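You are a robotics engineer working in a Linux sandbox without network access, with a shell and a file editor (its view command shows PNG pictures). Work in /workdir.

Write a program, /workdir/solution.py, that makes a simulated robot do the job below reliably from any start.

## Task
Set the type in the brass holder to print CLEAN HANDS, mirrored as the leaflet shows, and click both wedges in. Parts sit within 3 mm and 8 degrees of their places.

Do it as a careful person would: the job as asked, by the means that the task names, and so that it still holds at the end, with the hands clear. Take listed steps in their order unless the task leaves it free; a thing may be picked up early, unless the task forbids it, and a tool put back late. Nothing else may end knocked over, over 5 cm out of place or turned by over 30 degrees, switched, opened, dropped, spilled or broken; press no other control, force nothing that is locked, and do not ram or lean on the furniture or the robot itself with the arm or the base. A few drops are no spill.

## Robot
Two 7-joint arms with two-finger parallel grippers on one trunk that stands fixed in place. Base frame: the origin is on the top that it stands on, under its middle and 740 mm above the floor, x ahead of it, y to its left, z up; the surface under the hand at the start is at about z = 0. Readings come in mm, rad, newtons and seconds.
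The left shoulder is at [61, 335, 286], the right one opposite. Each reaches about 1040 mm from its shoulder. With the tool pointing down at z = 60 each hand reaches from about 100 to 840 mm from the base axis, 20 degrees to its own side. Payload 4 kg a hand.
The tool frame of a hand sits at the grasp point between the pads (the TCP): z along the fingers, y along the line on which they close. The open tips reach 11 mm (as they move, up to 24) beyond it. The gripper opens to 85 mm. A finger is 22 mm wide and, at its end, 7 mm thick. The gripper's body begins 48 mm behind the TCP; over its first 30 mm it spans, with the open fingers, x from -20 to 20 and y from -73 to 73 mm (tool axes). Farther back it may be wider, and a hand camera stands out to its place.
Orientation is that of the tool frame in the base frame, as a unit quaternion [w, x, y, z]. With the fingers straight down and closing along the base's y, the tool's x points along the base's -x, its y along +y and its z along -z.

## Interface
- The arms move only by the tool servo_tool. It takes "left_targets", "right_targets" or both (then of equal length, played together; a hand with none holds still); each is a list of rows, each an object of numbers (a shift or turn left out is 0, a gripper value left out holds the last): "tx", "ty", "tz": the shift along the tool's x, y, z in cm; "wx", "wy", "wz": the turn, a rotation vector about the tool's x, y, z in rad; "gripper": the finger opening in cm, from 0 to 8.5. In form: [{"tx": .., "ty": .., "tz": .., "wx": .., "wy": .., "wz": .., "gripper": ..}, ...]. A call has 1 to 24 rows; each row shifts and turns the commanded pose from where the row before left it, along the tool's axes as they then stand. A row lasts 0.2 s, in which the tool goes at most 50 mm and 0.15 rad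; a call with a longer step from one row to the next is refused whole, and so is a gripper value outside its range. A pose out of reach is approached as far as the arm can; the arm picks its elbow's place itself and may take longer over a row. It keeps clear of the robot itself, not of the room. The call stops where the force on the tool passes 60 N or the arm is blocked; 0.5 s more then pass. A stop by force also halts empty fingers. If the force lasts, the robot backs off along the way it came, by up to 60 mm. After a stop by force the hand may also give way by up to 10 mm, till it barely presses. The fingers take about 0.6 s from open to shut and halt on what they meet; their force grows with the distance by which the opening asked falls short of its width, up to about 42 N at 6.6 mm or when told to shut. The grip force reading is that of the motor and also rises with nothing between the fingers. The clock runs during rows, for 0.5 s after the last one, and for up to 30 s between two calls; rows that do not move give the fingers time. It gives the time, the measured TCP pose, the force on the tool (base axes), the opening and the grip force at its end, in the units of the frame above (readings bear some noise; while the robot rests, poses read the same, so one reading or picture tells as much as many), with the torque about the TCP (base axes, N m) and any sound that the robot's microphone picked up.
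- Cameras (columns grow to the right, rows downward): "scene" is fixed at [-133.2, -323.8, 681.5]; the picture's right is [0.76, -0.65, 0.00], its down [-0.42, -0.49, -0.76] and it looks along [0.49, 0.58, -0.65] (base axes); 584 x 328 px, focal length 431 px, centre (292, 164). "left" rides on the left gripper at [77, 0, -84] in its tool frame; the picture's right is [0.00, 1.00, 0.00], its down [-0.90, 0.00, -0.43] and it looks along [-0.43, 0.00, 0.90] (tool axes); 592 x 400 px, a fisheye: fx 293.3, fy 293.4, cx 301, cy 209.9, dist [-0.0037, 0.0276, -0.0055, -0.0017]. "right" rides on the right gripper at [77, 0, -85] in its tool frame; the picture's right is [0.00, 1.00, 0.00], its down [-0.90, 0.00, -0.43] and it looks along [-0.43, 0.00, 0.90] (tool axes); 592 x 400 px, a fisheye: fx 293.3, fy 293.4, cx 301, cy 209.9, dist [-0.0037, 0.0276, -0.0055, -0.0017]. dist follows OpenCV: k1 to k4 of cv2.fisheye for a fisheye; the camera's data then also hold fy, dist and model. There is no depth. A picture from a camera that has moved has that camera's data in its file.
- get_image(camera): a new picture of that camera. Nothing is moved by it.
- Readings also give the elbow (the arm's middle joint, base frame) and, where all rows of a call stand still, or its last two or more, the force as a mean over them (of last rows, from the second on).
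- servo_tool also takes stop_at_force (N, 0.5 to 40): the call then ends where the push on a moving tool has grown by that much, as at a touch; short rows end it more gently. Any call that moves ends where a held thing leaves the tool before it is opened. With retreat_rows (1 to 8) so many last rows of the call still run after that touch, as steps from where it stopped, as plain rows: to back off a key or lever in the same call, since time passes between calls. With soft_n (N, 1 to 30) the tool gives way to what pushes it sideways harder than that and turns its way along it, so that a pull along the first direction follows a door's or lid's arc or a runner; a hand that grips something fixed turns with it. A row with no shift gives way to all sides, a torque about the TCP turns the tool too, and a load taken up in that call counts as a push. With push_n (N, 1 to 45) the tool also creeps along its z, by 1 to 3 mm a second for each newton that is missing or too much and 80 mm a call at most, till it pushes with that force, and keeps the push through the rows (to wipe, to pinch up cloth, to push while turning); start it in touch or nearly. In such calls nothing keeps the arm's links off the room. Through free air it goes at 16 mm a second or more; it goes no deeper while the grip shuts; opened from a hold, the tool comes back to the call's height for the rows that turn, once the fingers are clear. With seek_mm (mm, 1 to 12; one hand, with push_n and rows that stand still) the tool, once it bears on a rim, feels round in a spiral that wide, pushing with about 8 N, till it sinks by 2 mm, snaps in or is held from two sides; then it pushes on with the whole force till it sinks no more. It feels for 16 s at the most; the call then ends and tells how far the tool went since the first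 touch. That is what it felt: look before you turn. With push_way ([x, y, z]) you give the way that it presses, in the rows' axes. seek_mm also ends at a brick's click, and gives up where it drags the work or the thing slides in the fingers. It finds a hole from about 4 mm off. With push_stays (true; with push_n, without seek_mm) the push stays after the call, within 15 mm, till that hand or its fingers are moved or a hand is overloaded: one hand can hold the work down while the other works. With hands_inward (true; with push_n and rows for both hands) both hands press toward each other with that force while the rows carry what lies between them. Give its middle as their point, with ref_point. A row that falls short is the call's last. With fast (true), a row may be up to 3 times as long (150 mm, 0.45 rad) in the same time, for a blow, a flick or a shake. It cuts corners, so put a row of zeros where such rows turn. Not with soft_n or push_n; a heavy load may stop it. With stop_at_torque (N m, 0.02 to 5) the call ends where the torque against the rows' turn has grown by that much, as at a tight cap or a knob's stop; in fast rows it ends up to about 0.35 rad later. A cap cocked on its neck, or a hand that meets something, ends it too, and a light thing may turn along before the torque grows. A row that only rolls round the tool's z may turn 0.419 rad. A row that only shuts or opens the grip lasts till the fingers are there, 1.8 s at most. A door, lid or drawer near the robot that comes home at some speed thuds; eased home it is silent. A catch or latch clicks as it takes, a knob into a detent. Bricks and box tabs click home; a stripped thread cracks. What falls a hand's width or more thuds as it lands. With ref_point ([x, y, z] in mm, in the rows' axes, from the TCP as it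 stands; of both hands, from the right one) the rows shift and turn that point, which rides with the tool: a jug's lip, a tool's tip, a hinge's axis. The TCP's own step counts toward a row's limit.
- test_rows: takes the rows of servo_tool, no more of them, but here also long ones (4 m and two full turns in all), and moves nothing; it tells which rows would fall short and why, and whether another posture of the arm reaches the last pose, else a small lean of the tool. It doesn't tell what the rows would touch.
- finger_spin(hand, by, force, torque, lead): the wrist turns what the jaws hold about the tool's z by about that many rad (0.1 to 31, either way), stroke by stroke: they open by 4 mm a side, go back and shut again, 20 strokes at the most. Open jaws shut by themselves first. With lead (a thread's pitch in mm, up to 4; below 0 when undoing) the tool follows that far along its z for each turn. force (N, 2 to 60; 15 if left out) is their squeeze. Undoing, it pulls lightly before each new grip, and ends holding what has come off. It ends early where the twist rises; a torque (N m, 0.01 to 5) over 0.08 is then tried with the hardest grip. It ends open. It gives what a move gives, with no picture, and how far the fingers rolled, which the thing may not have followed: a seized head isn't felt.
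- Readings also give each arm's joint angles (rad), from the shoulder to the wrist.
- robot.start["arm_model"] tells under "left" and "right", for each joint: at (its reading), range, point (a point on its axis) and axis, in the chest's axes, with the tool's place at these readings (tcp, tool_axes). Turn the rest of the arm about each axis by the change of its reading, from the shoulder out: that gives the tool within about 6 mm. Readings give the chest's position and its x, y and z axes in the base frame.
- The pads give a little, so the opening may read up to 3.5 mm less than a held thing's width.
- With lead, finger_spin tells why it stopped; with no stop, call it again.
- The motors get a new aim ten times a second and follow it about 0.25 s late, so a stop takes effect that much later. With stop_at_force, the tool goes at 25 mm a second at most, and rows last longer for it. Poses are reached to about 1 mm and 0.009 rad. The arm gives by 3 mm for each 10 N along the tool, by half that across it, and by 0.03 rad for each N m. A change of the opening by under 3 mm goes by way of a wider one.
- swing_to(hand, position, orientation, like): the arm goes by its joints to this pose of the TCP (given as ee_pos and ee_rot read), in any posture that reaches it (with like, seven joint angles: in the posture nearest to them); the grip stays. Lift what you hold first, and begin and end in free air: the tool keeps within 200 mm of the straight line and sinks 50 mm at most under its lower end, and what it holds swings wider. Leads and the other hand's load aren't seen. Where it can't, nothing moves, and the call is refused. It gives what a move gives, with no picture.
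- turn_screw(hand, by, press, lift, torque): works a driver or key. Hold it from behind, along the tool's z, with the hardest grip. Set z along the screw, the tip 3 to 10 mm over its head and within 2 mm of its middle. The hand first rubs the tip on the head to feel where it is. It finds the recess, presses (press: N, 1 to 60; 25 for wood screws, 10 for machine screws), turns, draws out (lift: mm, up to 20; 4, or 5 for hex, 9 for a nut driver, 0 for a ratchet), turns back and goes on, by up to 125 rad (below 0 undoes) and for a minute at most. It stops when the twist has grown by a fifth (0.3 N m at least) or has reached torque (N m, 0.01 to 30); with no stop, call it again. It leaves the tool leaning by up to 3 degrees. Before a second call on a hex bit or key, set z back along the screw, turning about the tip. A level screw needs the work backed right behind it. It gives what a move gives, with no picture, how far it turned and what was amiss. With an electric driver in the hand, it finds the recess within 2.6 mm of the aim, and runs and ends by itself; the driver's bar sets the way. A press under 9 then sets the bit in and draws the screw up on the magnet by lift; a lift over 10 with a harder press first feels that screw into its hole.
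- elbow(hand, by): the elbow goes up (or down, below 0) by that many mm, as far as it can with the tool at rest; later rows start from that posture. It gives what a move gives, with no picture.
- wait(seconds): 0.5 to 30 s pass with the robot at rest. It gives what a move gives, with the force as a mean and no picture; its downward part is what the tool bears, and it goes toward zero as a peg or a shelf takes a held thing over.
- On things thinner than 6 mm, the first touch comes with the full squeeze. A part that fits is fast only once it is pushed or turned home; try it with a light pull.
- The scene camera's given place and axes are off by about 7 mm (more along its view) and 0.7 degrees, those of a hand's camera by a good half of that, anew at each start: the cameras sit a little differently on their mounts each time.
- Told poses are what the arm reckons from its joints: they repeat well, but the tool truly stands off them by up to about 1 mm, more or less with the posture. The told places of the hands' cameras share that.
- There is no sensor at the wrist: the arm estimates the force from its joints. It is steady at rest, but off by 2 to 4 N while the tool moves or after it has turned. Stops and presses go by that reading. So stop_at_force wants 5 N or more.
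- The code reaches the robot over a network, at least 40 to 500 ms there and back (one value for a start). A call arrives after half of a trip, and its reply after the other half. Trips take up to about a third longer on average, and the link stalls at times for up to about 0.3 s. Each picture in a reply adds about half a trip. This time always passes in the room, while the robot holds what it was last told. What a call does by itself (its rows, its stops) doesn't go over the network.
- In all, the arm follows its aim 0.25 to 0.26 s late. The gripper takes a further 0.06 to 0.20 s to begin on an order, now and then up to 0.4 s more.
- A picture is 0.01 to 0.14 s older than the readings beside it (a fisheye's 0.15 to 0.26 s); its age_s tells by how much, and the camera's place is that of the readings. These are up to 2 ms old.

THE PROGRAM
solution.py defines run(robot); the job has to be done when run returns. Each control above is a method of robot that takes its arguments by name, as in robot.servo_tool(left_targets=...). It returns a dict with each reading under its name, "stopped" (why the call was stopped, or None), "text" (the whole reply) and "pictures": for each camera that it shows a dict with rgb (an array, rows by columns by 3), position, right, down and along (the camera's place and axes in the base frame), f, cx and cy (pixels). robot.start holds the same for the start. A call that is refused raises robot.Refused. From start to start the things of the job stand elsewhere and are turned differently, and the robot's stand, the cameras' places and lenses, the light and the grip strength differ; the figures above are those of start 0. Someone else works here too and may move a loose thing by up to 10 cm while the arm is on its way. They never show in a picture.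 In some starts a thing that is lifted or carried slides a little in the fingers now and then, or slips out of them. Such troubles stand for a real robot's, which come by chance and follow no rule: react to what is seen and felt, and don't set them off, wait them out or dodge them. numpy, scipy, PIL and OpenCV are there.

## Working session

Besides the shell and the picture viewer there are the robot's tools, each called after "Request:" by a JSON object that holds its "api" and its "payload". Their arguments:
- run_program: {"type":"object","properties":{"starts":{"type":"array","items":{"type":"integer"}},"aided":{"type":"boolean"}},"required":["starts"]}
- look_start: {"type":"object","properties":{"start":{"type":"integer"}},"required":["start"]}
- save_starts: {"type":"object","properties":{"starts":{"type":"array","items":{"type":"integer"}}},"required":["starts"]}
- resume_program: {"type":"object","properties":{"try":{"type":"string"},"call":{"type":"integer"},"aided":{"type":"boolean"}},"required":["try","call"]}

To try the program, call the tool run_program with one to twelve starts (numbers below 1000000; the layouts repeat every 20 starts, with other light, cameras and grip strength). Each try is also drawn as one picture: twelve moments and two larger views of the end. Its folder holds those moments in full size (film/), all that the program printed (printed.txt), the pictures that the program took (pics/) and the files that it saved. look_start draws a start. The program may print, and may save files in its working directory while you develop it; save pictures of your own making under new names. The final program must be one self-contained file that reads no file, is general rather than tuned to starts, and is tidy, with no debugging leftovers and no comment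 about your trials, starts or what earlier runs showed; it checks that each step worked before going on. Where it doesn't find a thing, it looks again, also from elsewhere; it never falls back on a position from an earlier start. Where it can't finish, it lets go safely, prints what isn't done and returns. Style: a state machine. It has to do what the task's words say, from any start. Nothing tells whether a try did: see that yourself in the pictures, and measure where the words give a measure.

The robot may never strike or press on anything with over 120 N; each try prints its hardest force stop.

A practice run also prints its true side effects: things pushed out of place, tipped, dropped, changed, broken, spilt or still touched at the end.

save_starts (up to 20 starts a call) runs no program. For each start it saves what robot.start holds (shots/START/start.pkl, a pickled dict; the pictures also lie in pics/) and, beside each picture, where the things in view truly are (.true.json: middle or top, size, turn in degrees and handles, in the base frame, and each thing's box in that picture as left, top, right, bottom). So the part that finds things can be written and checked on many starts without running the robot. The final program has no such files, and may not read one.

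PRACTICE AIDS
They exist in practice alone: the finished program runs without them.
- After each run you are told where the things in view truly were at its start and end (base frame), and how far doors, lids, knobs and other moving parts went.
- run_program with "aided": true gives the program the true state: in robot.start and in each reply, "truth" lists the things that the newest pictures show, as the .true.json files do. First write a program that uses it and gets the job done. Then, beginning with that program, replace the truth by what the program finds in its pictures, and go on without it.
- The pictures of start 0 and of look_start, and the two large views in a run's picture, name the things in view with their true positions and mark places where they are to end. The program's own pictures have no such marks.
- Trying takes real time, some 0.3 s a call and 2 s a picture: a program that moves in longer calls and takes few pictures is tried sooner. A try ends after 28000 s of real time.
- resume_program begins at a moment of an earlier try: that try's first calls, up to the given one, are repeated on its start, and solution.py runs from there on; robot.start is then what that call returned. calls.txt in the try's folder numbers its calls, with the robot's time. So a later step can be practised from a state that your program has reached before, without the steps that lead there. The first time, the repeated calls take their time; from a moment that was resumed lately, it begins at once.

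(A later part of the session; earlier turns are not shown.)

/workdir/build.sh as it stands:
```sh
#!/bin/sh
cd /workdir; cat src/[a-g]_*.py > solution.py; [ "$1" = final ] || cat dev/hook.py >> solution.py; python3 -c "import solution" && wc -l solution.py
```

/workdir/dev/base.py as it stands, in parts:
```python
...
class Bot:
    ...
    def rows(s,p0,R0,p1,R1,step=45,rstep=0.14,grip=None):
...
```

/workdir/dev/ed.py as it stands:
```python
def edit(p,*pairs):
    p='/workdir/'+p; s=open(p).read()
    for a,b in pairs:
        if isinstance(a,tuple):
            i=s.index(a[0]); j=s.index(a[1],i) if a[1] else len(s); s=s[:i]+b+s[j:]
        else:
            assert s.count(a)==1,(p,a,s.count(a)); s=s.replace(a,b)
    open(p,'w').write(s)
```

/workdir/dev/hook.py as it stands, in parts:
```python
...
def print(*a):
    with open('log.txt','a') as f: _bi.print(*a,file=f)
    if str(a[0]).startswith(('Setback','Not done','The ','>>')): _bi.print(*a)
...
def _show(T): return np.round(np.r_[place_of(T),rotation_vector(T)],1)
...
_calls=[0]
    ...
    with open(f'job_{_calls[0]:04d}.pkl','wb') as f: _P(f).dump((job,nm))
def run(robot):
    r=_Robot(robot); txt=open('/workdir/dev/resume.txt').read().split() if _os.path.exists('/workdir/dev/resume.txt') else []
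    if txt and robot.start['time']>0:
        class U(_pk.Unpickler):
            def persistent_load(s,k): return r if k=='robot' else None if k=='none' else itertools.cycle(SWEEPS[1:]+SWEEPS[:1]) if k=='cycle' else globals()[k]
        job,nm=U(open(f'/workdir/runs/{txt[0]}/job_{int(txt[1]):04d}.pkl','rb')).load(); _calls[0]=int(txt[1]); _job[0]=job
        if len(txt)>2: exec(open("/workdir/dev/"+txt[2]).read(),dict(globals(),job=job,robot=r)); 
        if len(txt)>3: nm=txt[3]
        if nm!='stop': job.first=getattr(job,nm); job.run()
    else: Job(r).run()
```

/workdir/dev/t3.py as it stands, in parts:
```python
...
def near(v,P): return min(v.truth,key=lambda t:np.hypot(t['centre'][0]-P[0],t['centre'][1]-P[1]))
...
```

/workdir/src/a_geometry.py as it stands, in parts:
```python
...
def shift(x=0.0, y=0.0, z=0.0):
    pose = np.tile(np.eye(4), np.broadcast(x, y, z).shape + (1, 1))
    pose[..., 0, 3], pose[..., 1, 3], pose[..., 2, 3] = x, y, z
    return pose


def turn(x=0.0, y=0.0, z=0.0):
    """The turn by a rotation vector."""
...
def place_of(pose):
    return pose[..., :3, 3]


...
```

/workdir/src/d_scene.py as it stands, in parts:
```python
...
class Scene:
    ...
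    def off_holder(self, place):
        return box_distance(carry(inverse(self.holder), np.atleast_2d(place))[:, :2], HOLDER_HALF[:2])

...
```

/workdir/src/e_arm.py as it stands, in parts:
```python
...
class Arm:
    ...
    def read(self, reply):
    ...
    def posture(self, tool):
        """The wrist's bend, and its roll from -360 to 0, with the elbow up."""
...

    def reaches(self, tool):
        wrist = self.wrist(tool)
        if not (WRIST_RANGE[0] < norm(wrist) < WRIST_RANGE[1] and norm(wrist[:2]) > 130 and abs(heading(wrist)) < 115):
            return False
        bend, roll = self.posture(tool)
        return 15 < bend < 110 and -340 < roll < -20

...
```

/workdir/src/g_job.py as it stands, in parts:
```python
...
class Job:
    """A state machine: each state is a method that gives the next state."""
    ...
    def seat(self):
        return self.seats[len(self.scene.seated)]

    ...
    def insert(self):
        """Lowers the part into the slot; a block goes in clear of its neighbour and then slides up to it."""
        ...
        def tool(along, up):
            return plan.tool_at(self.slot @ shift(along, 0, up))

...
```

```bash
cd /workdir && cat > /tmp/e.py <<'E'
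import sys; sys.path.insert(0,'dev')
from ed import edit
edit('src/e_arm.py',
 ('''        bend, roll = self.posture(tool)
        return 15 < bend < 110 and -340 < roll < -20''','''        bend, roll = self.posture(tool)
        return 15 < bend < 110 and -340 < roll < -20 and self.sign * (tool[1, 3] + self.home[1, 3]) > 160'''),
 ('''    def reaches(self, tool):
''','''    def reaches(self, tool):
        """Whether the pose is well within the joints' ranges, and clear of the other hand at its home."""
'''))
edit('dev/hook.py',
 ('def run(robot):','''_mk=eval(open('/workdir/dev/monkey.txt').read()) if _os.path.exists('/workdir/dev/monkey.txt') else None
if _mk:
    _rng=np.random.default_rng(); _sv=Arm.servo; _left=dict(_mk)
    def _servo(self,rows,**k):
        j=_job[0]
        if self.load is not None and not self.lost_load and j._state=='bring' and _left['n']>0:
            T=self.aim; near=[]
            for i,r in enumerate(rows):
                T=T@shift(*[10*r.get(a,0) for a in('tx','ty','tz')])@turn(*[np.degrees(r.get(a,0)) for a in('wx','wy','wz')])
                if j.scene.off_holder(place_of(T))[0]<_mk['near']: near.append(i)
            if near and _rng.random()<_mk['p']:
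                i=int(_rng.choice(near)); rows=[dict(r) for r in rows]+[{'tz':0.}]*max(0,i+6-len(rows)); rows[i]['gripper']=2.4; rows[i+3]['gripper']=0; _left['n']-=1
                print('>> monkey drop',j.seat.name,len(j.scene.seated),'call',_calls[0])
        return _sv(self,rows,**k)
    Arm.servo=_servo
    _gr=Job.grasp
    def _grasp(self):
        if _left.get('h',0)>0 and _rng.random()<.2:
            _left['h']-=1; a=_rng.uniform(0,6.28); d=_rng.uniform(8,100); self.scene.holder=shift(d*np.cos(a),d*np.sin(a))@self.scene.holder@turn(z=_rng.uniform(-15,15)); print('>> monkey holder',_show(self.scene.holder))
        return _gr(self)
    Job.grasp=_grasp
def run(robot):'''))
E
python3 /tmp/e.py; echo "dict(n=5,p=.4,near=12,h=1)" > dev/monkey.txt; ./build.sh
```

```text
1745 solution.py
```

Request:
{"api": "run_program", "payload": {"starts": [16,17,18,19], "aided": true}}

```text
start 16: the program ran to its end; ended at 1380 s after 1011 calls; force stops 0; side effects: none; picture: runs/019_start16/film.png
truly, at the start (base frame, mm): heart type block middle [230.0, -71.0, 18.0], turned -63.0 degrees; letter n type block middle [256.0, 229.0, 18.0], turned -146.0 degrees; letter a type block middle [296.0, 174.0, 18.0], turned 164.0 degrees; letter e type block middle [250.0, 133.0, 18.0], turned -85.0 degrees; letter l type block middle [196.0, -147.0, 18.0], turned 9.0 degrees; letter c type block middle [461.0, 140.0, 18.0], turned 112.0 degrees; letter s type block middle [454.0, -128.0, 18.0], turned 95.0 degrees; letter d type block middle [245.0, 311.0, 18.0], turned 97.0 degrees; letter n type block middle [502.0, -133.0, 18.0], turned 129.0 degrees; letter a type block middle [481.0, 46.0, 18.0], turned 67.0 degrees; letter h type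 block middle [193.0, 53.0, 18.0], turned -175.0 degrees; heart type block middle [499.0, 84.0, 18.0], turned 125.0 degrees; locking wedge middle [459.0, 6.0, 16.0], turned -71.0 degrees; locking wedge middle [214.0, 230.0, 16.0], turned 75.0 degrees; letter y type block middle [398.0, -96.0, 18.0], turned -87.0 degrees; letter t type block middle [341.0, 164.0, 18.0], turned -90.0 degrees
truly, at the end (base frame, mm): heart type block middle [324.0, 81.0, 24.0], turned -90.0 degrees; letter n type block middle [284.0, 49.0, 24.0], turned 90.0 degrees; letter a type block middle [284.0, 33.0, 24.0], turned -90.0 degrees; letter e type block middle [324.0, 33.0, 24.0], turned -90.0 degrees; letter l type block middle [324.0, 17.0, 24.0], turned -90.0 degrees; letter c type block middle [324.0, 1.0, 24.0], turned -90.0 degrees; letter s type block middle [284.0, 81.0, 24.0], turned 90.0 degrees; letter d type block middle [284.0, 65.0, 24.0], turned -90.0 degrees; letter n type block middle [324.0, 65.0, 24.0], turned -90.0 degrees; letter a type block middle [324.0, 49.0, 24.0], turned -90.0 degrees; letter h type block middle [284.0, 17.0, 24.0], turned 90.0 degrees; locking wedge middle [324.0, -14.0, 22.0], turned 90.0 degrees; letter y type block middle [398.0, -96.0, 18.0], turned -87.0 degrees; green work mat middle [359.0, 34.0, 3.0], turned -90.0 degrees; brass type holder middle [304.0, 34.0, 14.0], turned -90.0 degrees
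>> monkey holder [ 395.2   49.2   22.1   -0.    -0.  -104.9]
>> monkey drop N 1 call 119
Setback: the part slipped out
Setback: the holder is not to be seen
>> monkey drop N 1 call 194
Setback: the part slipped out
Setback: the holder is not to be seen
Setback: the holder is not to be seen
>> monkey drop N 1 call 287
Setback: the part slipped out
Setback: the fingers did not get the part
>> monkey drop N 1 call 433
Setback: the part slipped out
Setback: there is no room to grip a part
>> monkey drop A 2 call 542
Setback: the part slipped out
The type is set and both wedges have clicked in.

start 17: the program ran to its end; ended at 1109 s after 949 calls; force stops 0; side effects: none; picture: runs/019_start17/film.png
truly, at the start (base frame, mm): heart type block middle [452.0, -225.0, 18.0], turned 135.0 degrees; letter n type block middle [415.0, -168.0, 18.0], turned 39.0 degrees; letter a type block middle [495.0, 51.0, 18.0], turned -29.0 degrees; letter e type block middle [408.0, -62.0, 18.0], turned -151.0 degrees; letter l type block middle [475.0, 125.0, 18.0], turned 4.0 degrees; letter c type block middle [270.0, 130.0, 18.0], turned 38.0 degrees; letter s type block middle [407.0, 10.0, 18.0], turned 12.0 degrees; letter d type block middle [272.0, 217.0, 18.0], turned 11.0 degrees; letter n type block middle [328.0, 126.0, 18.0], turned -1.0 degrees; letter a type block middle [450.0, -88.0, 18.0], turned 103.0 degrees; letter h type block middle [238.0, -141.0, 18.0], turned -83.0 degrees; heart type block middle [201.0, 38.0, 18.0], turned 56.0 degrees; locking wedge middle [410.0, 246.0, 16.0], turned 87.0 degrees; locking wedge middle [413.0, -240.0, 16.0], turned 177.0 degrees; letter t type block middle [341.0, 164.0, 18.0], turned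 -90.0 degrees; green work mat middle [359.0, 34.0, 3.0], turned -90.0 degrees
truly, at the end (base frame, mm): heart type block middle [452.0, -225.0, 18.0], turned 135.0 degrees; letter n type block middle [280.0, 19.0, 28.0], turned -114.0 degrees; letter a type block middle [495.0, 51.0, 18.0], turned -29.0 degrees; letter e type block middle [408.0, -62.0, 18.0], turned -151.0 degrees; letter l type block middle [475.0, 125.0, 18.0], turned 4.0 degrees; letter c type block middle [270.0, 130.0, 18.0], turned 38.0 degrees; letter s type block middle [407.0, 10.0, 18.0], turned 12.0 degrees; letter d type block middle [272.0, 217.0, 18.0], turned 11.0 degrees; letter n type block middle [420.0, 74.0, 18.0], turned 159.0 degrees; letter a type block middle [450.0, -88.0, 18.0], turned 103.0 degrees; letter h type block middle [238.0, -141.0, 18.0], turned -83.0 degrees; heart type block middle [323.0, 80.0, 24.0], turned -90.0 degrees; locking wedge middle [410.0, 246.0, 16.0], turned 87.0 degrees; locking wedge middle [413.0, -240.0, 16.0], turned 177.0 degrees; green work mat middle [359.0, 34.0, 3.0], turned -90.0 degrees; brass type holder middle [303.0, 34.0, 14.0], turned -90.0 degrees
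>> monkey drop N 1 call 115
Setback: the part slipped out
Setback: there is no room to grip a part
Setback: there is no room to grip a part
Setback: there is no room to grip a part
Setback: there is no room to grip a part
Setback: there is no room to grip a part
Setback: stopped in row 5 (left hand): the force on the tool changed by as much as was asked; the commanded pose now lies on the row's line, as far along as the tool got
Setback: stopped in row 4 (left hand): the force on the tool changed by as much as was asked; the commanded pose now lies on the row's line, as far along as the tool got
>> monkey drop N 1 call 240
Setback: the part slipped out
Setback: stopped in row 4 (right hand): the force on the tool changed by as much as was asked; the commanded pose now lies on the row's line, as far along as the tool got
>> monkey drop N 1 call 323
Setback: the part slipped out
>> monkey holder [270.  -14.7  22.5   0.    0.  -83.3]
>> monkey drop N 1 call 422
Setback: the part slipped out
Setback: the fingers did not get the part
Setback: the arm fell short
Setback: the fingers did not get the part
>> monkey drop N 1 call 574
Setback: the part slipped out
Setback: a pose is out of reach
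Setback: a pose is out of reach
Setback: a pose is out of reach
Setback: a pose is out of reach
Setback: a pose is out of reach
Setback: a pose is out of reach
Setback: a pose is out of reach
Setback: a pose is out of reach
Setback: a pose is out of reach
Setback: a pose is out of reach
Setback: a pose is out of reach
Setback: a pose is out of reach
Setback: a pose is out of reach
Setback: a pose is out of reach
Setback: a pose is out of reach
Setback: a pose is out of reach
Setback: a pose is out of reach
Setback: a pose is out of reach
Setback: a pose is out of reach
The hand did not get home: a pose is out of reach
Not done: N in row 1
Not done: A in row 1
Not done: E in row 1
Not done: L in row 1
Not done: C in row 1
Not done: wedge in row 1
Not done: S in row 2
Not done: D in row 2
Not done: N in row 2
Not done: A in row 2
Not done: H in row 2
Not done: heart in row 2
Not done: wedge in row 2

start 18: the program ran to its end; ended at 1368 s after 1110 calls; force stops 0; side effects: none; picture: runs/019_start18/film.png
truly, at the start (base frame, mm): heart type block middle [219.0, -29.0, 18.0], turned 27.0 degrees; letter n type block middle [397.0, 53.0, 18.0], turned 72.0 degrees; letter a type block middle [195.0, 22.0, 18.0], turned -9.0 degrees; letter e type block middle [192.0, 61.0, 18.0], turned -31.0 degrees; letter l type block middle [283.0, 256.0, 18.0], turned -102.0 degrees; letter c type block middle [244.0, 150.0, 18.0], turned 6.0 degrees; letter s type block middle [315.0, -330.0, 18.0], turned 174.0 degrees; letter d type block middle [400.0, 225.0, 18.0], turned 4.0 degrees; letter n type block middle [463.0, 53.0, 18.0], turned -28.0 degrees; letter a type block middle [255.0, 99.0, 18.0], turned -15.0 degrees; letter h type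 block middle [441.0, -151.0, 18.0], turned 6.0 degrees; heart type block middle [425.0, 171.0, 18.0], turned -34.0 degrees; locking wedge middle [347.0, 164.0, 16.0], turned 46.0 degrees; locking wedge middle [257.0, -269.0, 16.0], turned -177.0 degrees; letter t type block middle [341.0, 114.0, 18.0], turned -90.0 degrees; letter y type block middle [398.0, -146.0, 18.0], turned -87.0 degrees
truly, at the end (base frame, mm): heart type block middle [325.0, 30.0, 24.0], turned -90.0 degrees; letter n type block middle [399.0, 7.0, 18.0], turned -80.0 degrees; letter a type block middle [195.0, 22.0, 18.0], turned -9.0 degrees; letter e type block middle [192.0, 61.0, 18.0], turned -31.0 degrees; letter c type block middle [244.0, 150.0, 18.0], turned 6.0 degrees; letter s type block middle [315.0, -330.0, 18.0], turned 174.0 degrees; letter d type block middle [400.0, 225.0, 18.0], turned 4.0 degrees; letter n type block middle [323.0, 14.0, 27.0], turned -90.0 degrees; letter a type block middle [255.0, 99.0, 18.0], turned -15.0 degrees; letter h type block middle [441.0, -151.0, 18.0], turned 6.0 degrees; heart type block middle [425.0, 171.0, 18.0], turned -34.0 degrees; locking wedge middle [347.0, 164.0, 16.0], turned 46.0 degrees; locking wedge middle [257.0, -269.0, 16.0], turned -177.0 degrees; letter y type block middle [398.0, -146.0, 18.0], turned -87.0 degrees; letter t type block middle [341.0, 114.0, 18.0], turned -90.0 degrees
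 got
Setback: stopped in row 4 (left hand): the force on the tool changed by as much as was asked; the commanded pose now lies on the row's line, as far along as the tool got
Setback: stopped in row 4 (left hand): the force on the tool changed by as much as was asked; the commanded pose now lies on the row's line, as far along as the tool got
Setback: stopped in row 4 (left hand): the force on the tool changed by as much as was asked; the commanded pose now lies on the row's line, as far along as the tool got
Setback: stopped in row 4 (left hand): the force on the tool changed by as much as was asked; the commanded pose now lies on the row's line, as far along as the tool got
Setback: stopped in row 4 (left hand): the force on the tool changed by as much as was asked; the commanded pose now lies on the row's line, as far along as the tool got
Setback: stopped in row 4 (left hand): the force on the tool changed by as much as was asked; the commanded pose now lies on the row's line, as far along as the tool got
Setback: stopped in row 4 (left hand): the force on the tool changed by as much as was asked; the commanded pose now lies on the row's line, as far along as the tool got
Setback: stopped in row 4 (left hand): the force on the tool changed by as much as was asked; the commanded pose now lies on the row's line, as far along as the tool got
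Setback: stopped in row 4 (left hand): the force on the tool changed by as much as was asked; the commanded pose now lies on the row's line, as far along as the tool got
Setback: stopped in row 4 (left hand): the force on the tool changed by as much as was asked; the commanded pose now lies on the row's line, as far along as the tool got
Setback: stopped in row 4 (left hand): the force on the tool changed by as much as was asked; the commanded pose now lies on the row's line, as far along as the tool got
Setback: stopped in row 4 (left hand): the force on the tool changed by as much as was asked; the commanded pose now lies on the row's line, as far along as the tool got
Setback: stopped in row 4 (left hand): the force on the tool changed by as much as was asked; the commanded pose now lies on the row's line, as far along as the tool got
Not done: N in row 1
Not done: A in row 1
Not done: E in row 1
Not done: L in row 1
Not done: C in row 1
Not done: wedge in row 1
Not done: S in row 2
Not done: D in row 2
Not done: N in row 2
Not done: A in row 2
Not done: H in row 2
Not done: heart in row 2
Not done: wedge in row 2

start 19: the program ran to its end; ended at 1153 s after 1016 calls; force stops 0; side effects: none; picture: runs/019_start19/film.png
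truly, at the start (base frame, mm): heart type block middle [174.0, 87.0, 12.0], turned -137.0 degrees; letter n type block middle [330.0, -183.0, 18.0], turned 99.0 degrees; letter a type block middle [231.0, 157.0, 18.0], turned -86.0 degrees; letter e type block middle [326.0, 362.0, 18.0], turned 98.0 degrees; letter l type block middle [209.0, 258.0, 18.0], turned 105.0 degrees; letter c type block middle [463.0, 227.0, 18.0], turned -146.0 degrees; letter s type block middle [419.0, -254.0, 18.0], turned -24.0 degrees; letter d type block middle [262.0, 247.0, 18.0], turned 55.0 degrees; letter n type block middle [407.0, 42.0, 18.0], turned -162.0 degrees; letter a type block middle [356.0, -268.0, 18.0], turned -175.0 degrees; letter h type block middle [477.0, 142.0, 18.0], turned 44.0 degrees; heart type block middle [292.0, -148.0, 18.0], turned 83.0 degrees; locking wedge middle [237.0, 30.0, 16.0], turned 125.0 degrees; locking wedge middle [383.0, -174.0, 16.0], turned 81.0 degrees; letter y type block middle [398.0, -96.0, 18.0], turned -87.0 degrees; letter t type block middle [341.0, 164.0, 18.0], turned -90.0 degrees
truly, at the end (base frame, mm): heart type block middle [324.0, 81.0, 24.0], turned -90.0 degrees; letter n type block middle [284.0, 49.0, 24.0], turned -90.0 degrees; letter a type block middle [324.0, 49.0, 24.0], turned -90.0 degrees; letter e type block middle [324.0, 33.0, 24.0], turned -90.0 degrees; letter l type block middle [324.0, 17.0, 24.0], turned -90.0 degrees; letter c type block middle [324.0, 1.0, 24.0], turned -90.0 degrees; letter s type block middle [284.0, 81.0, 24.0], turned 90.0 degrees; letter d type block middle [284.0, 65.0, 24.0], turned -90.0 degrees; letter n type block middle [324.0, 65.0, 24.0], turned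 -90.0 degrees; letter a type block middle [284.0, 33.0, 24.0], turned -90.0 degrees; letter h type block middle [284.0, 17.0, 24.0], turned 90.0 degrees; heart type block middle [284.0, 1.0, 24.0], turned -90.0 degrees; locking wedge middle [284.0, -14.0, 22.0], turned 90.0 degrees; locking wedge middle [324.0, -14.0, 22.0], turned 90.0 degrees; letter t type block middle [341.0, 164.0, 18.0], turned -90.0 degrees; letter y type block middle [398.0, -96.0, 18.0], turned -87.0 degrees
>> monkey holder [365.5 106.8  22.5   0.    0.  -77. ]
>> monkey drop L 4 call 267
Setback: the part slipped out
>> monkey drop L 4 call 378
Setback: the part slipped out
>> monkey drop wedge 6 call 541
Setback: the part slipped out
>> monkey drop wedge 6 call 577
Setback: the part slipped out
>> monkey drop N 9 call 720
Setback: the part slipped out
The type is set and both wedges have clicked in.
```

```bash
cd /workdir && ls && wc -l src/*.py dev/hook.py && cat dev/monkey.txt; ls runs | tail -20
```

```text
build.sh
dev
pics
runs
shots
solution.py
src
start0
  125 src/a_geometry.py
  129 src/b_models.py
  271 src/c_vision.py
  216 src/d_scene.py
  156 src/e_arm.py
  232 src/f_plan.py
  492 src/g_job.py
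  124 dev/hook.py
 1745 total
dict(n=5,p=.4,near=12,h=1)
012_start13
013_start13
014_start13
015_start13
016_start13
017_start2
017_start3
017_start5
017_start6
017_start7
017_start9
018_start11
018_start12
018_start15
018_start7
018_start8
019_start16
019_start17
019_start18
019_start19
```

```bash
cd /workdir && cat src/g_job.py
```

```text
# ---------------------------------------------------------------- the job

MOST_SETBACKS = 60
MOST_PRESSES = 3
MOST_TRIES = 40         # choices of a part without one more part in its seat
SWEEPS = ((0, (410, 240), 175), (75, (340, 200), 135), (-30, (430, 270), 135), (40, (380, 220), 190))


@dataclass
class Seat:
    name: str
    pose: np.ndarray    # in the holder's frame, with the row pushed up to the plain end

    @property
    def kind(self):
        return "wedge" if self.name == "wedge" else "block"


def seats():
    pitch = 2 * HALF["block"][0]
    for names, y in zip(ROWS, SLOT_Y):
        for i, name in enumerate(names[:-1]):
            yield Seat(name, shift(-SLOT_HALF[0] + (i + 0.5) * pitch, y, HALF["block"][2] - SLOT_DEPTH))
        yield Seat("wedge", shift(pitch * len(names[:-1]) / 2, y, HALF["wedge"][2] - SLOT_DEPTH))


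class Job:
    """A state machine: each state is a method that gives the next state."""

    def __init__(self, robot):
        self.robot = robot
        self.arms = [Arm(robot, "left"), Arm(robot, "right")]
        self.arm = self.arms[0]     # the one at work; the other waits at home
        self.scene = Scene()
        self.planner = Planner(self.scene, self.arms)
        self.seats = list(seats())
        self.sweeps = itertools.cycle(SWEEPS)
        self.part = None            # the part being fetched
        self.plan = None
        self.doubt = None           # a place to look at again after a setback
        self.surveyed = False
        self.inspected = True       # whether the type was looked over since it was last touched
        self.faults = []
        self.setbacks = self.tries = self.searches = self.insertions = self.presses = self.furthest = 0
        self.first = self.begin

    def run(self):
        state = self.first
        while state:
            try:
                state = state()
            except (Setback, self.robot.Refused) as setback:
                print("Setback:", setback)
                self.setbacks += 1
                state = self.recover if self.setbacks < MOST_SETBACKS else self.finish

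    # ------------------------------------------------------------ helpers

    @property
    def seat(self):
        return self.seats[len(self.scene.seated)]

    @property
    def slot(self):
        return self.scene.holder @ self.seat.pose

    @property
    def wedges(self):
        return [part for part in self.scene.seated if part.kind == "wedge"]

    @property
    def locked(self):
        return sum(arm.clicks for arm in self.arms) >= len(self.wedges)

    @property
    def free_arms(self):
        """The arms that may be used now, the one at work first."""
        return [self.arm] + [arm for arm in self.arms if arm is not self.arm and self.arm.load is None]

    def use(self, arm):
        if arm is not self.arm:
            self.travel(self.arm.home)
            self.arm = arm

    def travel(self, goal, opening=None):
        """Goes to a pose in free air, leg by leg, so that the elbow can't swing far out."""
        arm = self.arm
        poses = self.planner.route(arm, arm.aim, goal, arm.load)
        for first in range(0, len(poses), 10):
            leg = poses[first:first + 10]
            if arm.elbow_strays(leg[-1]) or not arm.can_follow(leg):
                arm.raise_elbow()
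                if not arm.can_follow(leg):
                    self.planner.barred.append((arm, goal))
                    raise Setback("a pose is out of reach")
            arm.move(*leg, opening=opening, rest=int(leg[-1] is goal))

    def look_from(self, tool, opening=OPEN):
        self.travel(tool, opening if self.arm.load is None else None)
        return self.arm.look()

    def look_round(self, place, height, count):
        """Views of a place from several sides, by the arm at work unless the other gets round it better."""
        arm, tools = max(((arm, self.planner.viewpoints(arm, place, height, count)) for arm in self.free_arms),
                         key=lambda choice: min(len(choice[1]), 2))
        self.use(arm)
        return [self.look_from(tool, WIDE if height > 70 else OPEN) for tool in tools]

    def look_again(self, place, height=120, count=2):
        """Brings the scene up to date round a place."""
        views = self.look_round(place, height, count)
        self.scene.forget_missing(views, height + 130)
        self.scene.scan(views, height + 170)

    def sweep_bench(self):
        """Views of the whole bench as (arm, view); each sweep takes them from other places."""
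        offset, xs, height = next(self.sweeps)
        taken = []
        for arm, ys in zip(self.arms, ((400, 250, 100), (-50, -200, -350))):
            self.use(arm)
            for i, y in enumerate(ys):
                for x in xs[::1 - 2 * (i % 2)]:
                    tool = tool_pose((x, min(y + offset, 420), height), -90)
                    if self.planner.reaches(arm, tool):
                        taken.append((arm, self.look_from(tool, WIDE)))
        return taken

    def calibrate_camera(self):
        scene, arm = self.scene, self.arm
        middle = np.append(scene.holder[:2, 3], 80)
        views = []
        for yaw, aside in ((-90, (0, 30)), (-180, (25, -25)), (-180, (25, 25)), (-270, (0, -30))):
            tools = [tool_pose(middle + (*aside, 0), yaw, lean) @ shift(-77)
                     for lean in ((0, 0), (0, 10), (10 * arm.sign, 10), (15 * arm.sign, 20))]
            views += [self.look_from(tool, WIDE) for tool in [t for t in tools if self.planner.reaches(arm, t)][:1]]
        if len(views) < 2:
            raise Setback("the holder is out of reach")
        correction, holder, match = calibrate(views, scene.holder)
        if match < 0.5:
            raise Setback("the holder is not where it was seen")
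        arm.correction, scene.holder = correction, holder
        for view in views:
            view.correct(correction)
        scene.orient_holder(views)

    def sits(self, part, seat):
        """Whether a measured part stands in that seat, the right way round."""
        off = inverse(self.scene.holder @ seat.pose) @ part.pose
        yaw = wrap(heading(off[:3, 0]))
        if seat.name in SAME_UPSIDE_DOWN:
            yaw = wrap(2 * yaw) / 2
        return (part.name == seat.name and part.standing and abs(yaw) < 7
                and (np.abs(place_of(off) - (1, 0, 0)) < (3.5, 2.5, 2.5)).all())

    def shows(self, view, seat):
        """Whether the view shows the right part in that seat."""
        part = Part(seat.kind, self.scene.holder @ seat.pose)
        if not best_views([view], part.place + (0, 0, 10)):
            return False
        if seat.kind == "wedge":
            top = carry(part.pose, grid(span(3, 1), span(6, 1), [HALF["wedge"][2]]))
            return sample(view.colours["blue"], view.project(top)).mean() > 0.7
        return self.scene.remeasure(part, view) and self.sits(part, seat)

    def count_seated(self):
        self.scene.seated.append(Part(self.seat.kind, self.seat.pose, self.seat.name))
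        self.inspected, self.doubt = False, None
        if len(self.scene.seated) > self.furthest:
            self.furthest = len(self.scene.seated)
            self.tries = self.searches = self.presses = 0
            self.planner.barred.clear()

    def let_go(self, opening):
        arm = self.arm
        self.doubt, arm.load = place_of(arm.tool @ arm.load), None
        arm.grip(opening)
        arm.move(hover(arm.aim), stride=10)

    # ------------------------------------------------------------ states: finding things

    def begin(self):
        for arm in self.arms:
            arm.unfold()
        return self.survey

    def survey(self):
        """Finds the mat, the holder and the parts, and how each camera sits on its hand."""
        taken = self.sweep_bench()
        views = [view for _, view in taken]
        if not (self.scene.find_mat(views) and self.scene.find_holder(views)):
            raise Setback("the holder is not to be seen")
        for arm in self.arms[::-1]:
            self.use(arm)
            self.calibrate_camera()
        for arm, view in taken:
            view.correct(arm.correction)
        self.scene.find_mat(views)
        self.scene.scan(views)
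        self.surveyed = True
        return self.choose

    def choose(self):
        """Picks the part to fetch next: first any that lies astray on the holder, then the next of the row."""
        scene = self.scene
        if not self.locked and self.presses < MOST_PRESSES:
            return self.lock
        done = len(scene.seated) == len(self.seats)
        if not self.inspected and (done or self.seat.kind == "wedge"):
            return self.inspect
        self.tries += 1
        if done or self.tries > MOST_TRIES:
            return self.finish
        if self.tries % 12 == 0:
            self.planner.barred.clear()
        loose = [part for part in scene.loose if self.planner.tries_at(part) < 5]
        astray = [part for part in loose if scene.off_holder(part.place)[0] < 3]
        for part in astray:
            if self.sits(part, self.seat):
                scene.loose.remove(part)
                self.count_seated()
                return self.choose
        named = [part for part in loose if part.name == self.seat.name]
        unread = [part for part in loose if part.name is None and self.seat.kind == "block"]
        if astray:
            self.part = max(astray, key=lambda part: (inverse(scene.holder) @ part.pose)[:3, 3] @ (1, 0, 10))
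        elif named or unread:
            self.part = min(named or unread, key=lambda part: (
                self.planner.tries_at(part), not part.standing, norm(part.place - place_of(self.arm.aim))))
        else:
            return self.search
        self.plan = self.part in named and self.planner.to_slot(self.part, self.slot, self.arms)
        return self.approach if self.plan else self.examine

    def search(self):
        """Looks for a missing part: among doubtful readings, at faint traces, and all over the bench."""
        scene = self.scene
        wanted = [seat.name for seat in self.seats[len(scene.seated):]]
        names = [part.name for part in scene.loose]
        for part in scene.loose:
            if part.name in GLYPHS and not part.closely_seen and names.count(part.name) > max(
                    wanted.count(part.name), all(part.name not in row for row in ROWS)):
                part.name = None
        if self.seat.kind == "block" and names != [part.name for part in scene.loose]:
            return self.choose
        self.searches += 1
        hints = [hint for hint in scene.hints if all(norm(hint[1] - place_of(pose)) > 15 for _, pose, _ in scene.boxes())]
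        if hints and self.searches % 4:
            place = max(hints, key=lambda hint: hint[0])[1]
            self.look_again(place, 60)
            scene.hints = [hint for hint in hints if norm(hint[1] - place) > 40]
        else:
            self.searches += -self.searches % 4
            if self.searches > 4 * len(SWEEPS):
                return self.finish
            views = [view for _, view in self.sweep_bench()]
            scene.forget_missing(views, 300)
            scene.scan(views)
        return self.choose

    def approach(self):
        """Looks at a standing part from over its grip, and aims the grip by that picture."""
        scene, part, plan = self.scene, self.part, self.plan
        self.use(plan.arm)
        view = self.look_from(hover(plan.tool_at(plan.part.pose), spare=6))
        if not scene.remeasure(part, view):
            scene.loose.remove(part)
            self.look_again(part.place)
            return self.choose
        scene.forget_missing([view], 170)
        scene.scan([view], 200)
        self.plan = part.name == self.seat.name and self.planner.to_slot(part, self.slot, [self.arm])
        return self.grasp if self.plan else self.choose

    def examine(self):
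        """Looks from several sides at a part that can't go straight into the holder."""
        scene, part = self.scene, self.part
        plan = self.planner.to_mat(part, self.slot, self.arms)
        self.use(plan.arm if plan else self.arm)
        views = self.look_round(part.place, 55, 3)
        scene.loose.remove(part)
        scene.forget_missing(views, 190)
        scene.scan(views, 220)
        found = [other for other in scene.loose if norm(other.place - part.place) < 20]
        if not found:
            self.look_again(part.place)
            return self.choose
        self.part = part = min(found, key=lambda other: norm(other.place - part.place))
        part.closely_seen = True
        astray = scene.off_holder(part.place)[0] < 3
        if part.name == self.seat.name:
            if self.planner.to_slot(part, self.slot, self.arms) or self.sits(part, self.seat):
                return self.choose
        elif part.name and not astray:
            return self.choose
        self.plan = self.planner.to_mat(part, self.slot, [self.arm]) or self.planner.to_mat(part, self.slot, self.arms)
        if not self.plan:
            self.planner.barred.append((None, part.pose))
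            raise Setback("there is no room to grip a part")
        self.use(self.plan.arm)
        return self.grasp

    def relocate(self):
        """Finds the holder again after it was moved."""
        scene = self.scene
        last = scene.holder
        views = self.look_round(place_of(last), 190, 3)
        if not (scene.track_holder(views, 16) or scene.find_holder(views) and scene.track_holder(views, 16)):
            scene.holder = last
            raise Setback("the holder is not to be seen")
        scene.orient_holder(views)
        scene.forget_missing(views, 300)
        self.inspected = False
        return self.choose if self.arm.load is None else self.bring

    # ------------------------------------------------------------ states: moving parts

    def grasp(self):
        arm, plan = self.arm, self.plan
        tool = plan.tool_at(plan.part.pose)
        over = hover(tool)
        if norm(rotation_vector(inverse(arm.aim) @ over)) > 10 or norm((over - arm.aim)[:2, 3]) > 10:
            self.travel(over, plan.opening)
        self.scene.loose.remove(self.part)
        self.doubt, self.insertions = self.part.place, 0
        arm.move(raised(tool, 16), opening=plan.opening, stride=12)
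        stopped = arm.follow([tool], stride=4, stop_at_force=10)
        if not stopped:
            arm.grip(0)
        if stopped or not plan.width - 3.5 < arm.opening < plan.width + 1.5:
            self.planner.barred.append((arm, tool))
            arm.grip(plan.opening)
            raise Setback("the fingers did not get the part")
        arm.load = plan.grip = moved_to(plan.grip, place_of(inverse(arm.tool) @ plan.part.pose) * (1, 0, 1))
        arm.move(hover(arm.aim, arm.load), stride=5, stop_at_force=15)
        self.doubt = None
        return self.bring if plan.goal is None else self.set_down

    def put_aside(self):
        """Finds a spot on the mat for a held part that can't go where it was meant to."""
        arm, plan = self.arm, self.plan
        plan.part.pose = arm.aim @ plan.grip
        rest = min(RESTS, key=lambda rest: plan.tool_at(rest)[2, 2])
        aside = self.planner.with_goal(plan, rest, self.planner.free_spots(plan.part))
        if not aside:
            self.planner.barred.clear()
            raise Setback("there is no room to set a part down")
        self.plan = aside
        return self.set_down

    def set_down(self):
        arm, plan = self.arm, self.plan
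        tool = plan.tool_at(plan.goal)
        self.travel(hover(tool, arm.load))
        arm.move(raised(tool, 10), stride=5, stop_at_force=10)
        arm.follow([raised(tool, -1)], stride=1.5, stop_at_force=8)
        self.let_go(plan.opening)
        self.scene.loose.append(Part(plan.part.kind, plan.goal, plan.part.name, closely_seen=True))
        self.doubt = None
        return self.choose

    def bring(self):
        """Carries the part over its seat, and measures both the holder and the part in the fingers."""
        arm, scene, plan = self.arm, self.scene, self.plan
        view = self.look_from(hover(plan.tool_at(self.slot), arm.load))
        self.insertions += 1
        if not scene.track_holder([view]):
            return self.relocate if self.insertions < 3 else self.put_aside
        grip, match = measure_held(view, plan.part)
        if match < (0.8 if plan.part.kind == "block" else 0.55):
            raise Setback("the part does not show in the fingers")
        arm.load = plan.grip = grip
        tips = carry(inverse(grip), grid((-11, 11), [0], [tip_reach(plan.width)]))
        half = HALF[plan.part.kind]
        toward_row = (tips[:, 0] * np.sign(tips[:, 0].mean())).min()
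        if toward_row < -half[0] - 1.5 or tips[:, 2].min() < SLOT_DEPTH - half[2] + 0.5 or grip[2, 2] > -0.96:
            return self.put_aside
        return self.insert

    def insert(self):
        """Lowers the part into the slot; a block goes in clear of its neighbour and then slides up to it."""
        arm, plan = self.arm, self.plan
        lead = 4.0 if self.seat.kind == "block" else 0.0

        def tool(along, up):
            return plan.tool_at(self.slot @ shift(along, 0, up))

        self.inspected = False
        arm.move(tool(lead, 29), stride=6)
        arm.move(tool(lead, SLOT_DEPTH + 3), stride=4, stop_at_force=10)
        stopped = arm.follow([tool(lead, 2)], stride=1.5, stop_at_force=14)
        height = (arm.aim - tool(lead, 0))[2, 3] if stopped else 1.0
        if height > 5.5 or arm.lost_load:
            raise Setback(stopped)
        if lead:
            arm.move(tool(-1.0, height), stride=1.5)
        self.let_go(26)
        return self.verify

    def verify(self):
        """Looks whether the part stands in its seat."""
        seat = self.seat
        view = self.look_from(raised(self.arm.aim @ shift(-25), 8))
        self.scene.track_holder([view])
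        if not self.shows(view, seat):
            raise Setback("the part does not show in its seat")
        self.count_seated()
        return self.lock if seat.kind == "wedge" else self.choose

    def lock(self):
        """Presses the wedges home till they click: with shut fingertips, as opening a grip can pull one loose."""
        scene = self.scene
        self.presses += 1
        for wedge in self.wedges[::-1]:
            arm, tips = self.planner.to_press(wedge, self.free_arms)
            self.use(arm)
            if not scene.track_holder([self.look_from(hover(scene.holder @ tips), 0)]):
                return self.relocate
            tool = scene.holder @ tips
            arm.move(raised(tool, 6), stride=4, stop_at_force=10)
            for depth in (2.5, 4.5, 7):
                arm.move(*[raised(tool, -depth)] * 3, raised(tool, 6), stride=1.5)
                if self.locked:
                    break
            arm.move(hover(tool))
            if self.locked:
                return self.choose
        raise Setback("a wedge did not click")

    def inspect(self):
        """Looks over all that is seated; blocks that are out of place and not locked in count as loose again."""
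        scene = self.scene
        views = self.look_round(place_of(scene.holder), 80, 2)
        if not scene.track_holder(views):
            return self.relocate
        self.faults = []
        for i, seat in enumerate(self.seats[:len(scene.seated)]):
            if any(self.shows(view, seat) for view in views):
                continue
            views += self.look_round(place_of(scene.holder @ seat.pose), 55, 2)
            if any(self.shows(view, seat) for view in views[-2:]):
                continue
            if any(part.kind == "wedge" for part in scene.seated[i:]):
                self.faults.append(seat)
            else:
                del scene.seated[i:]
                break
        scene.scan(views, 220)
        self.inspected = True
        return self.choose

    # ------------------------------------------------------------ states: setbacks and the end

    def recover(self):
        """Backs off upward, finds out whether the part is still held, and looks where something went wrong."""
        arm = self.arm
        arm.read(self.robot.wait(seconds=1))
        if arm.lost_load:
            self.doubt, arm.load = place_of(arm.tool @ arm.load), None
            self.inspected &= self.scene.off_holder(self.doubt)[0] > 30
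        arm.aim = arm.tool
        arm.move(hover(arm.aim, arm.load), stride=5, stop_at_force=25)
        if not self.surveyed:
            return self.survey
        if arm.load is not None:
            self.insertions += 1
            return self.bring if self.plan.goal is None and self.insertions < 5 else self.put_aside
        if self.doubt is not None:
            self.look_again(self.doubt, 90, 3)
            self.doubt = None
        return self.choose

    def finish(self):
        """Sets down what is still held, takes the hand away and tells how the job stands."""
        try:
            if self.arm.load is not None:
                self.put_aside()()
            self.travel(self.arm.home)
        except (Setback, self.robot.Refused) as setback:
            print("The hand did not get home:", setback)
        undone = self.faults + self.seats[len(self.scene.seated):]
        for seat in undone:
            print(f"Not done: {seat.name} in row {1 + SLOT_Y.index(seat.pose[1, 3])}")
        if not self.locked:
            print("Not done: a wedge has not clicked in")
        elif not undone:
            print("The type is set and both wedges have clicked in.")


def run(robot):
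    Job(robot).run()
```

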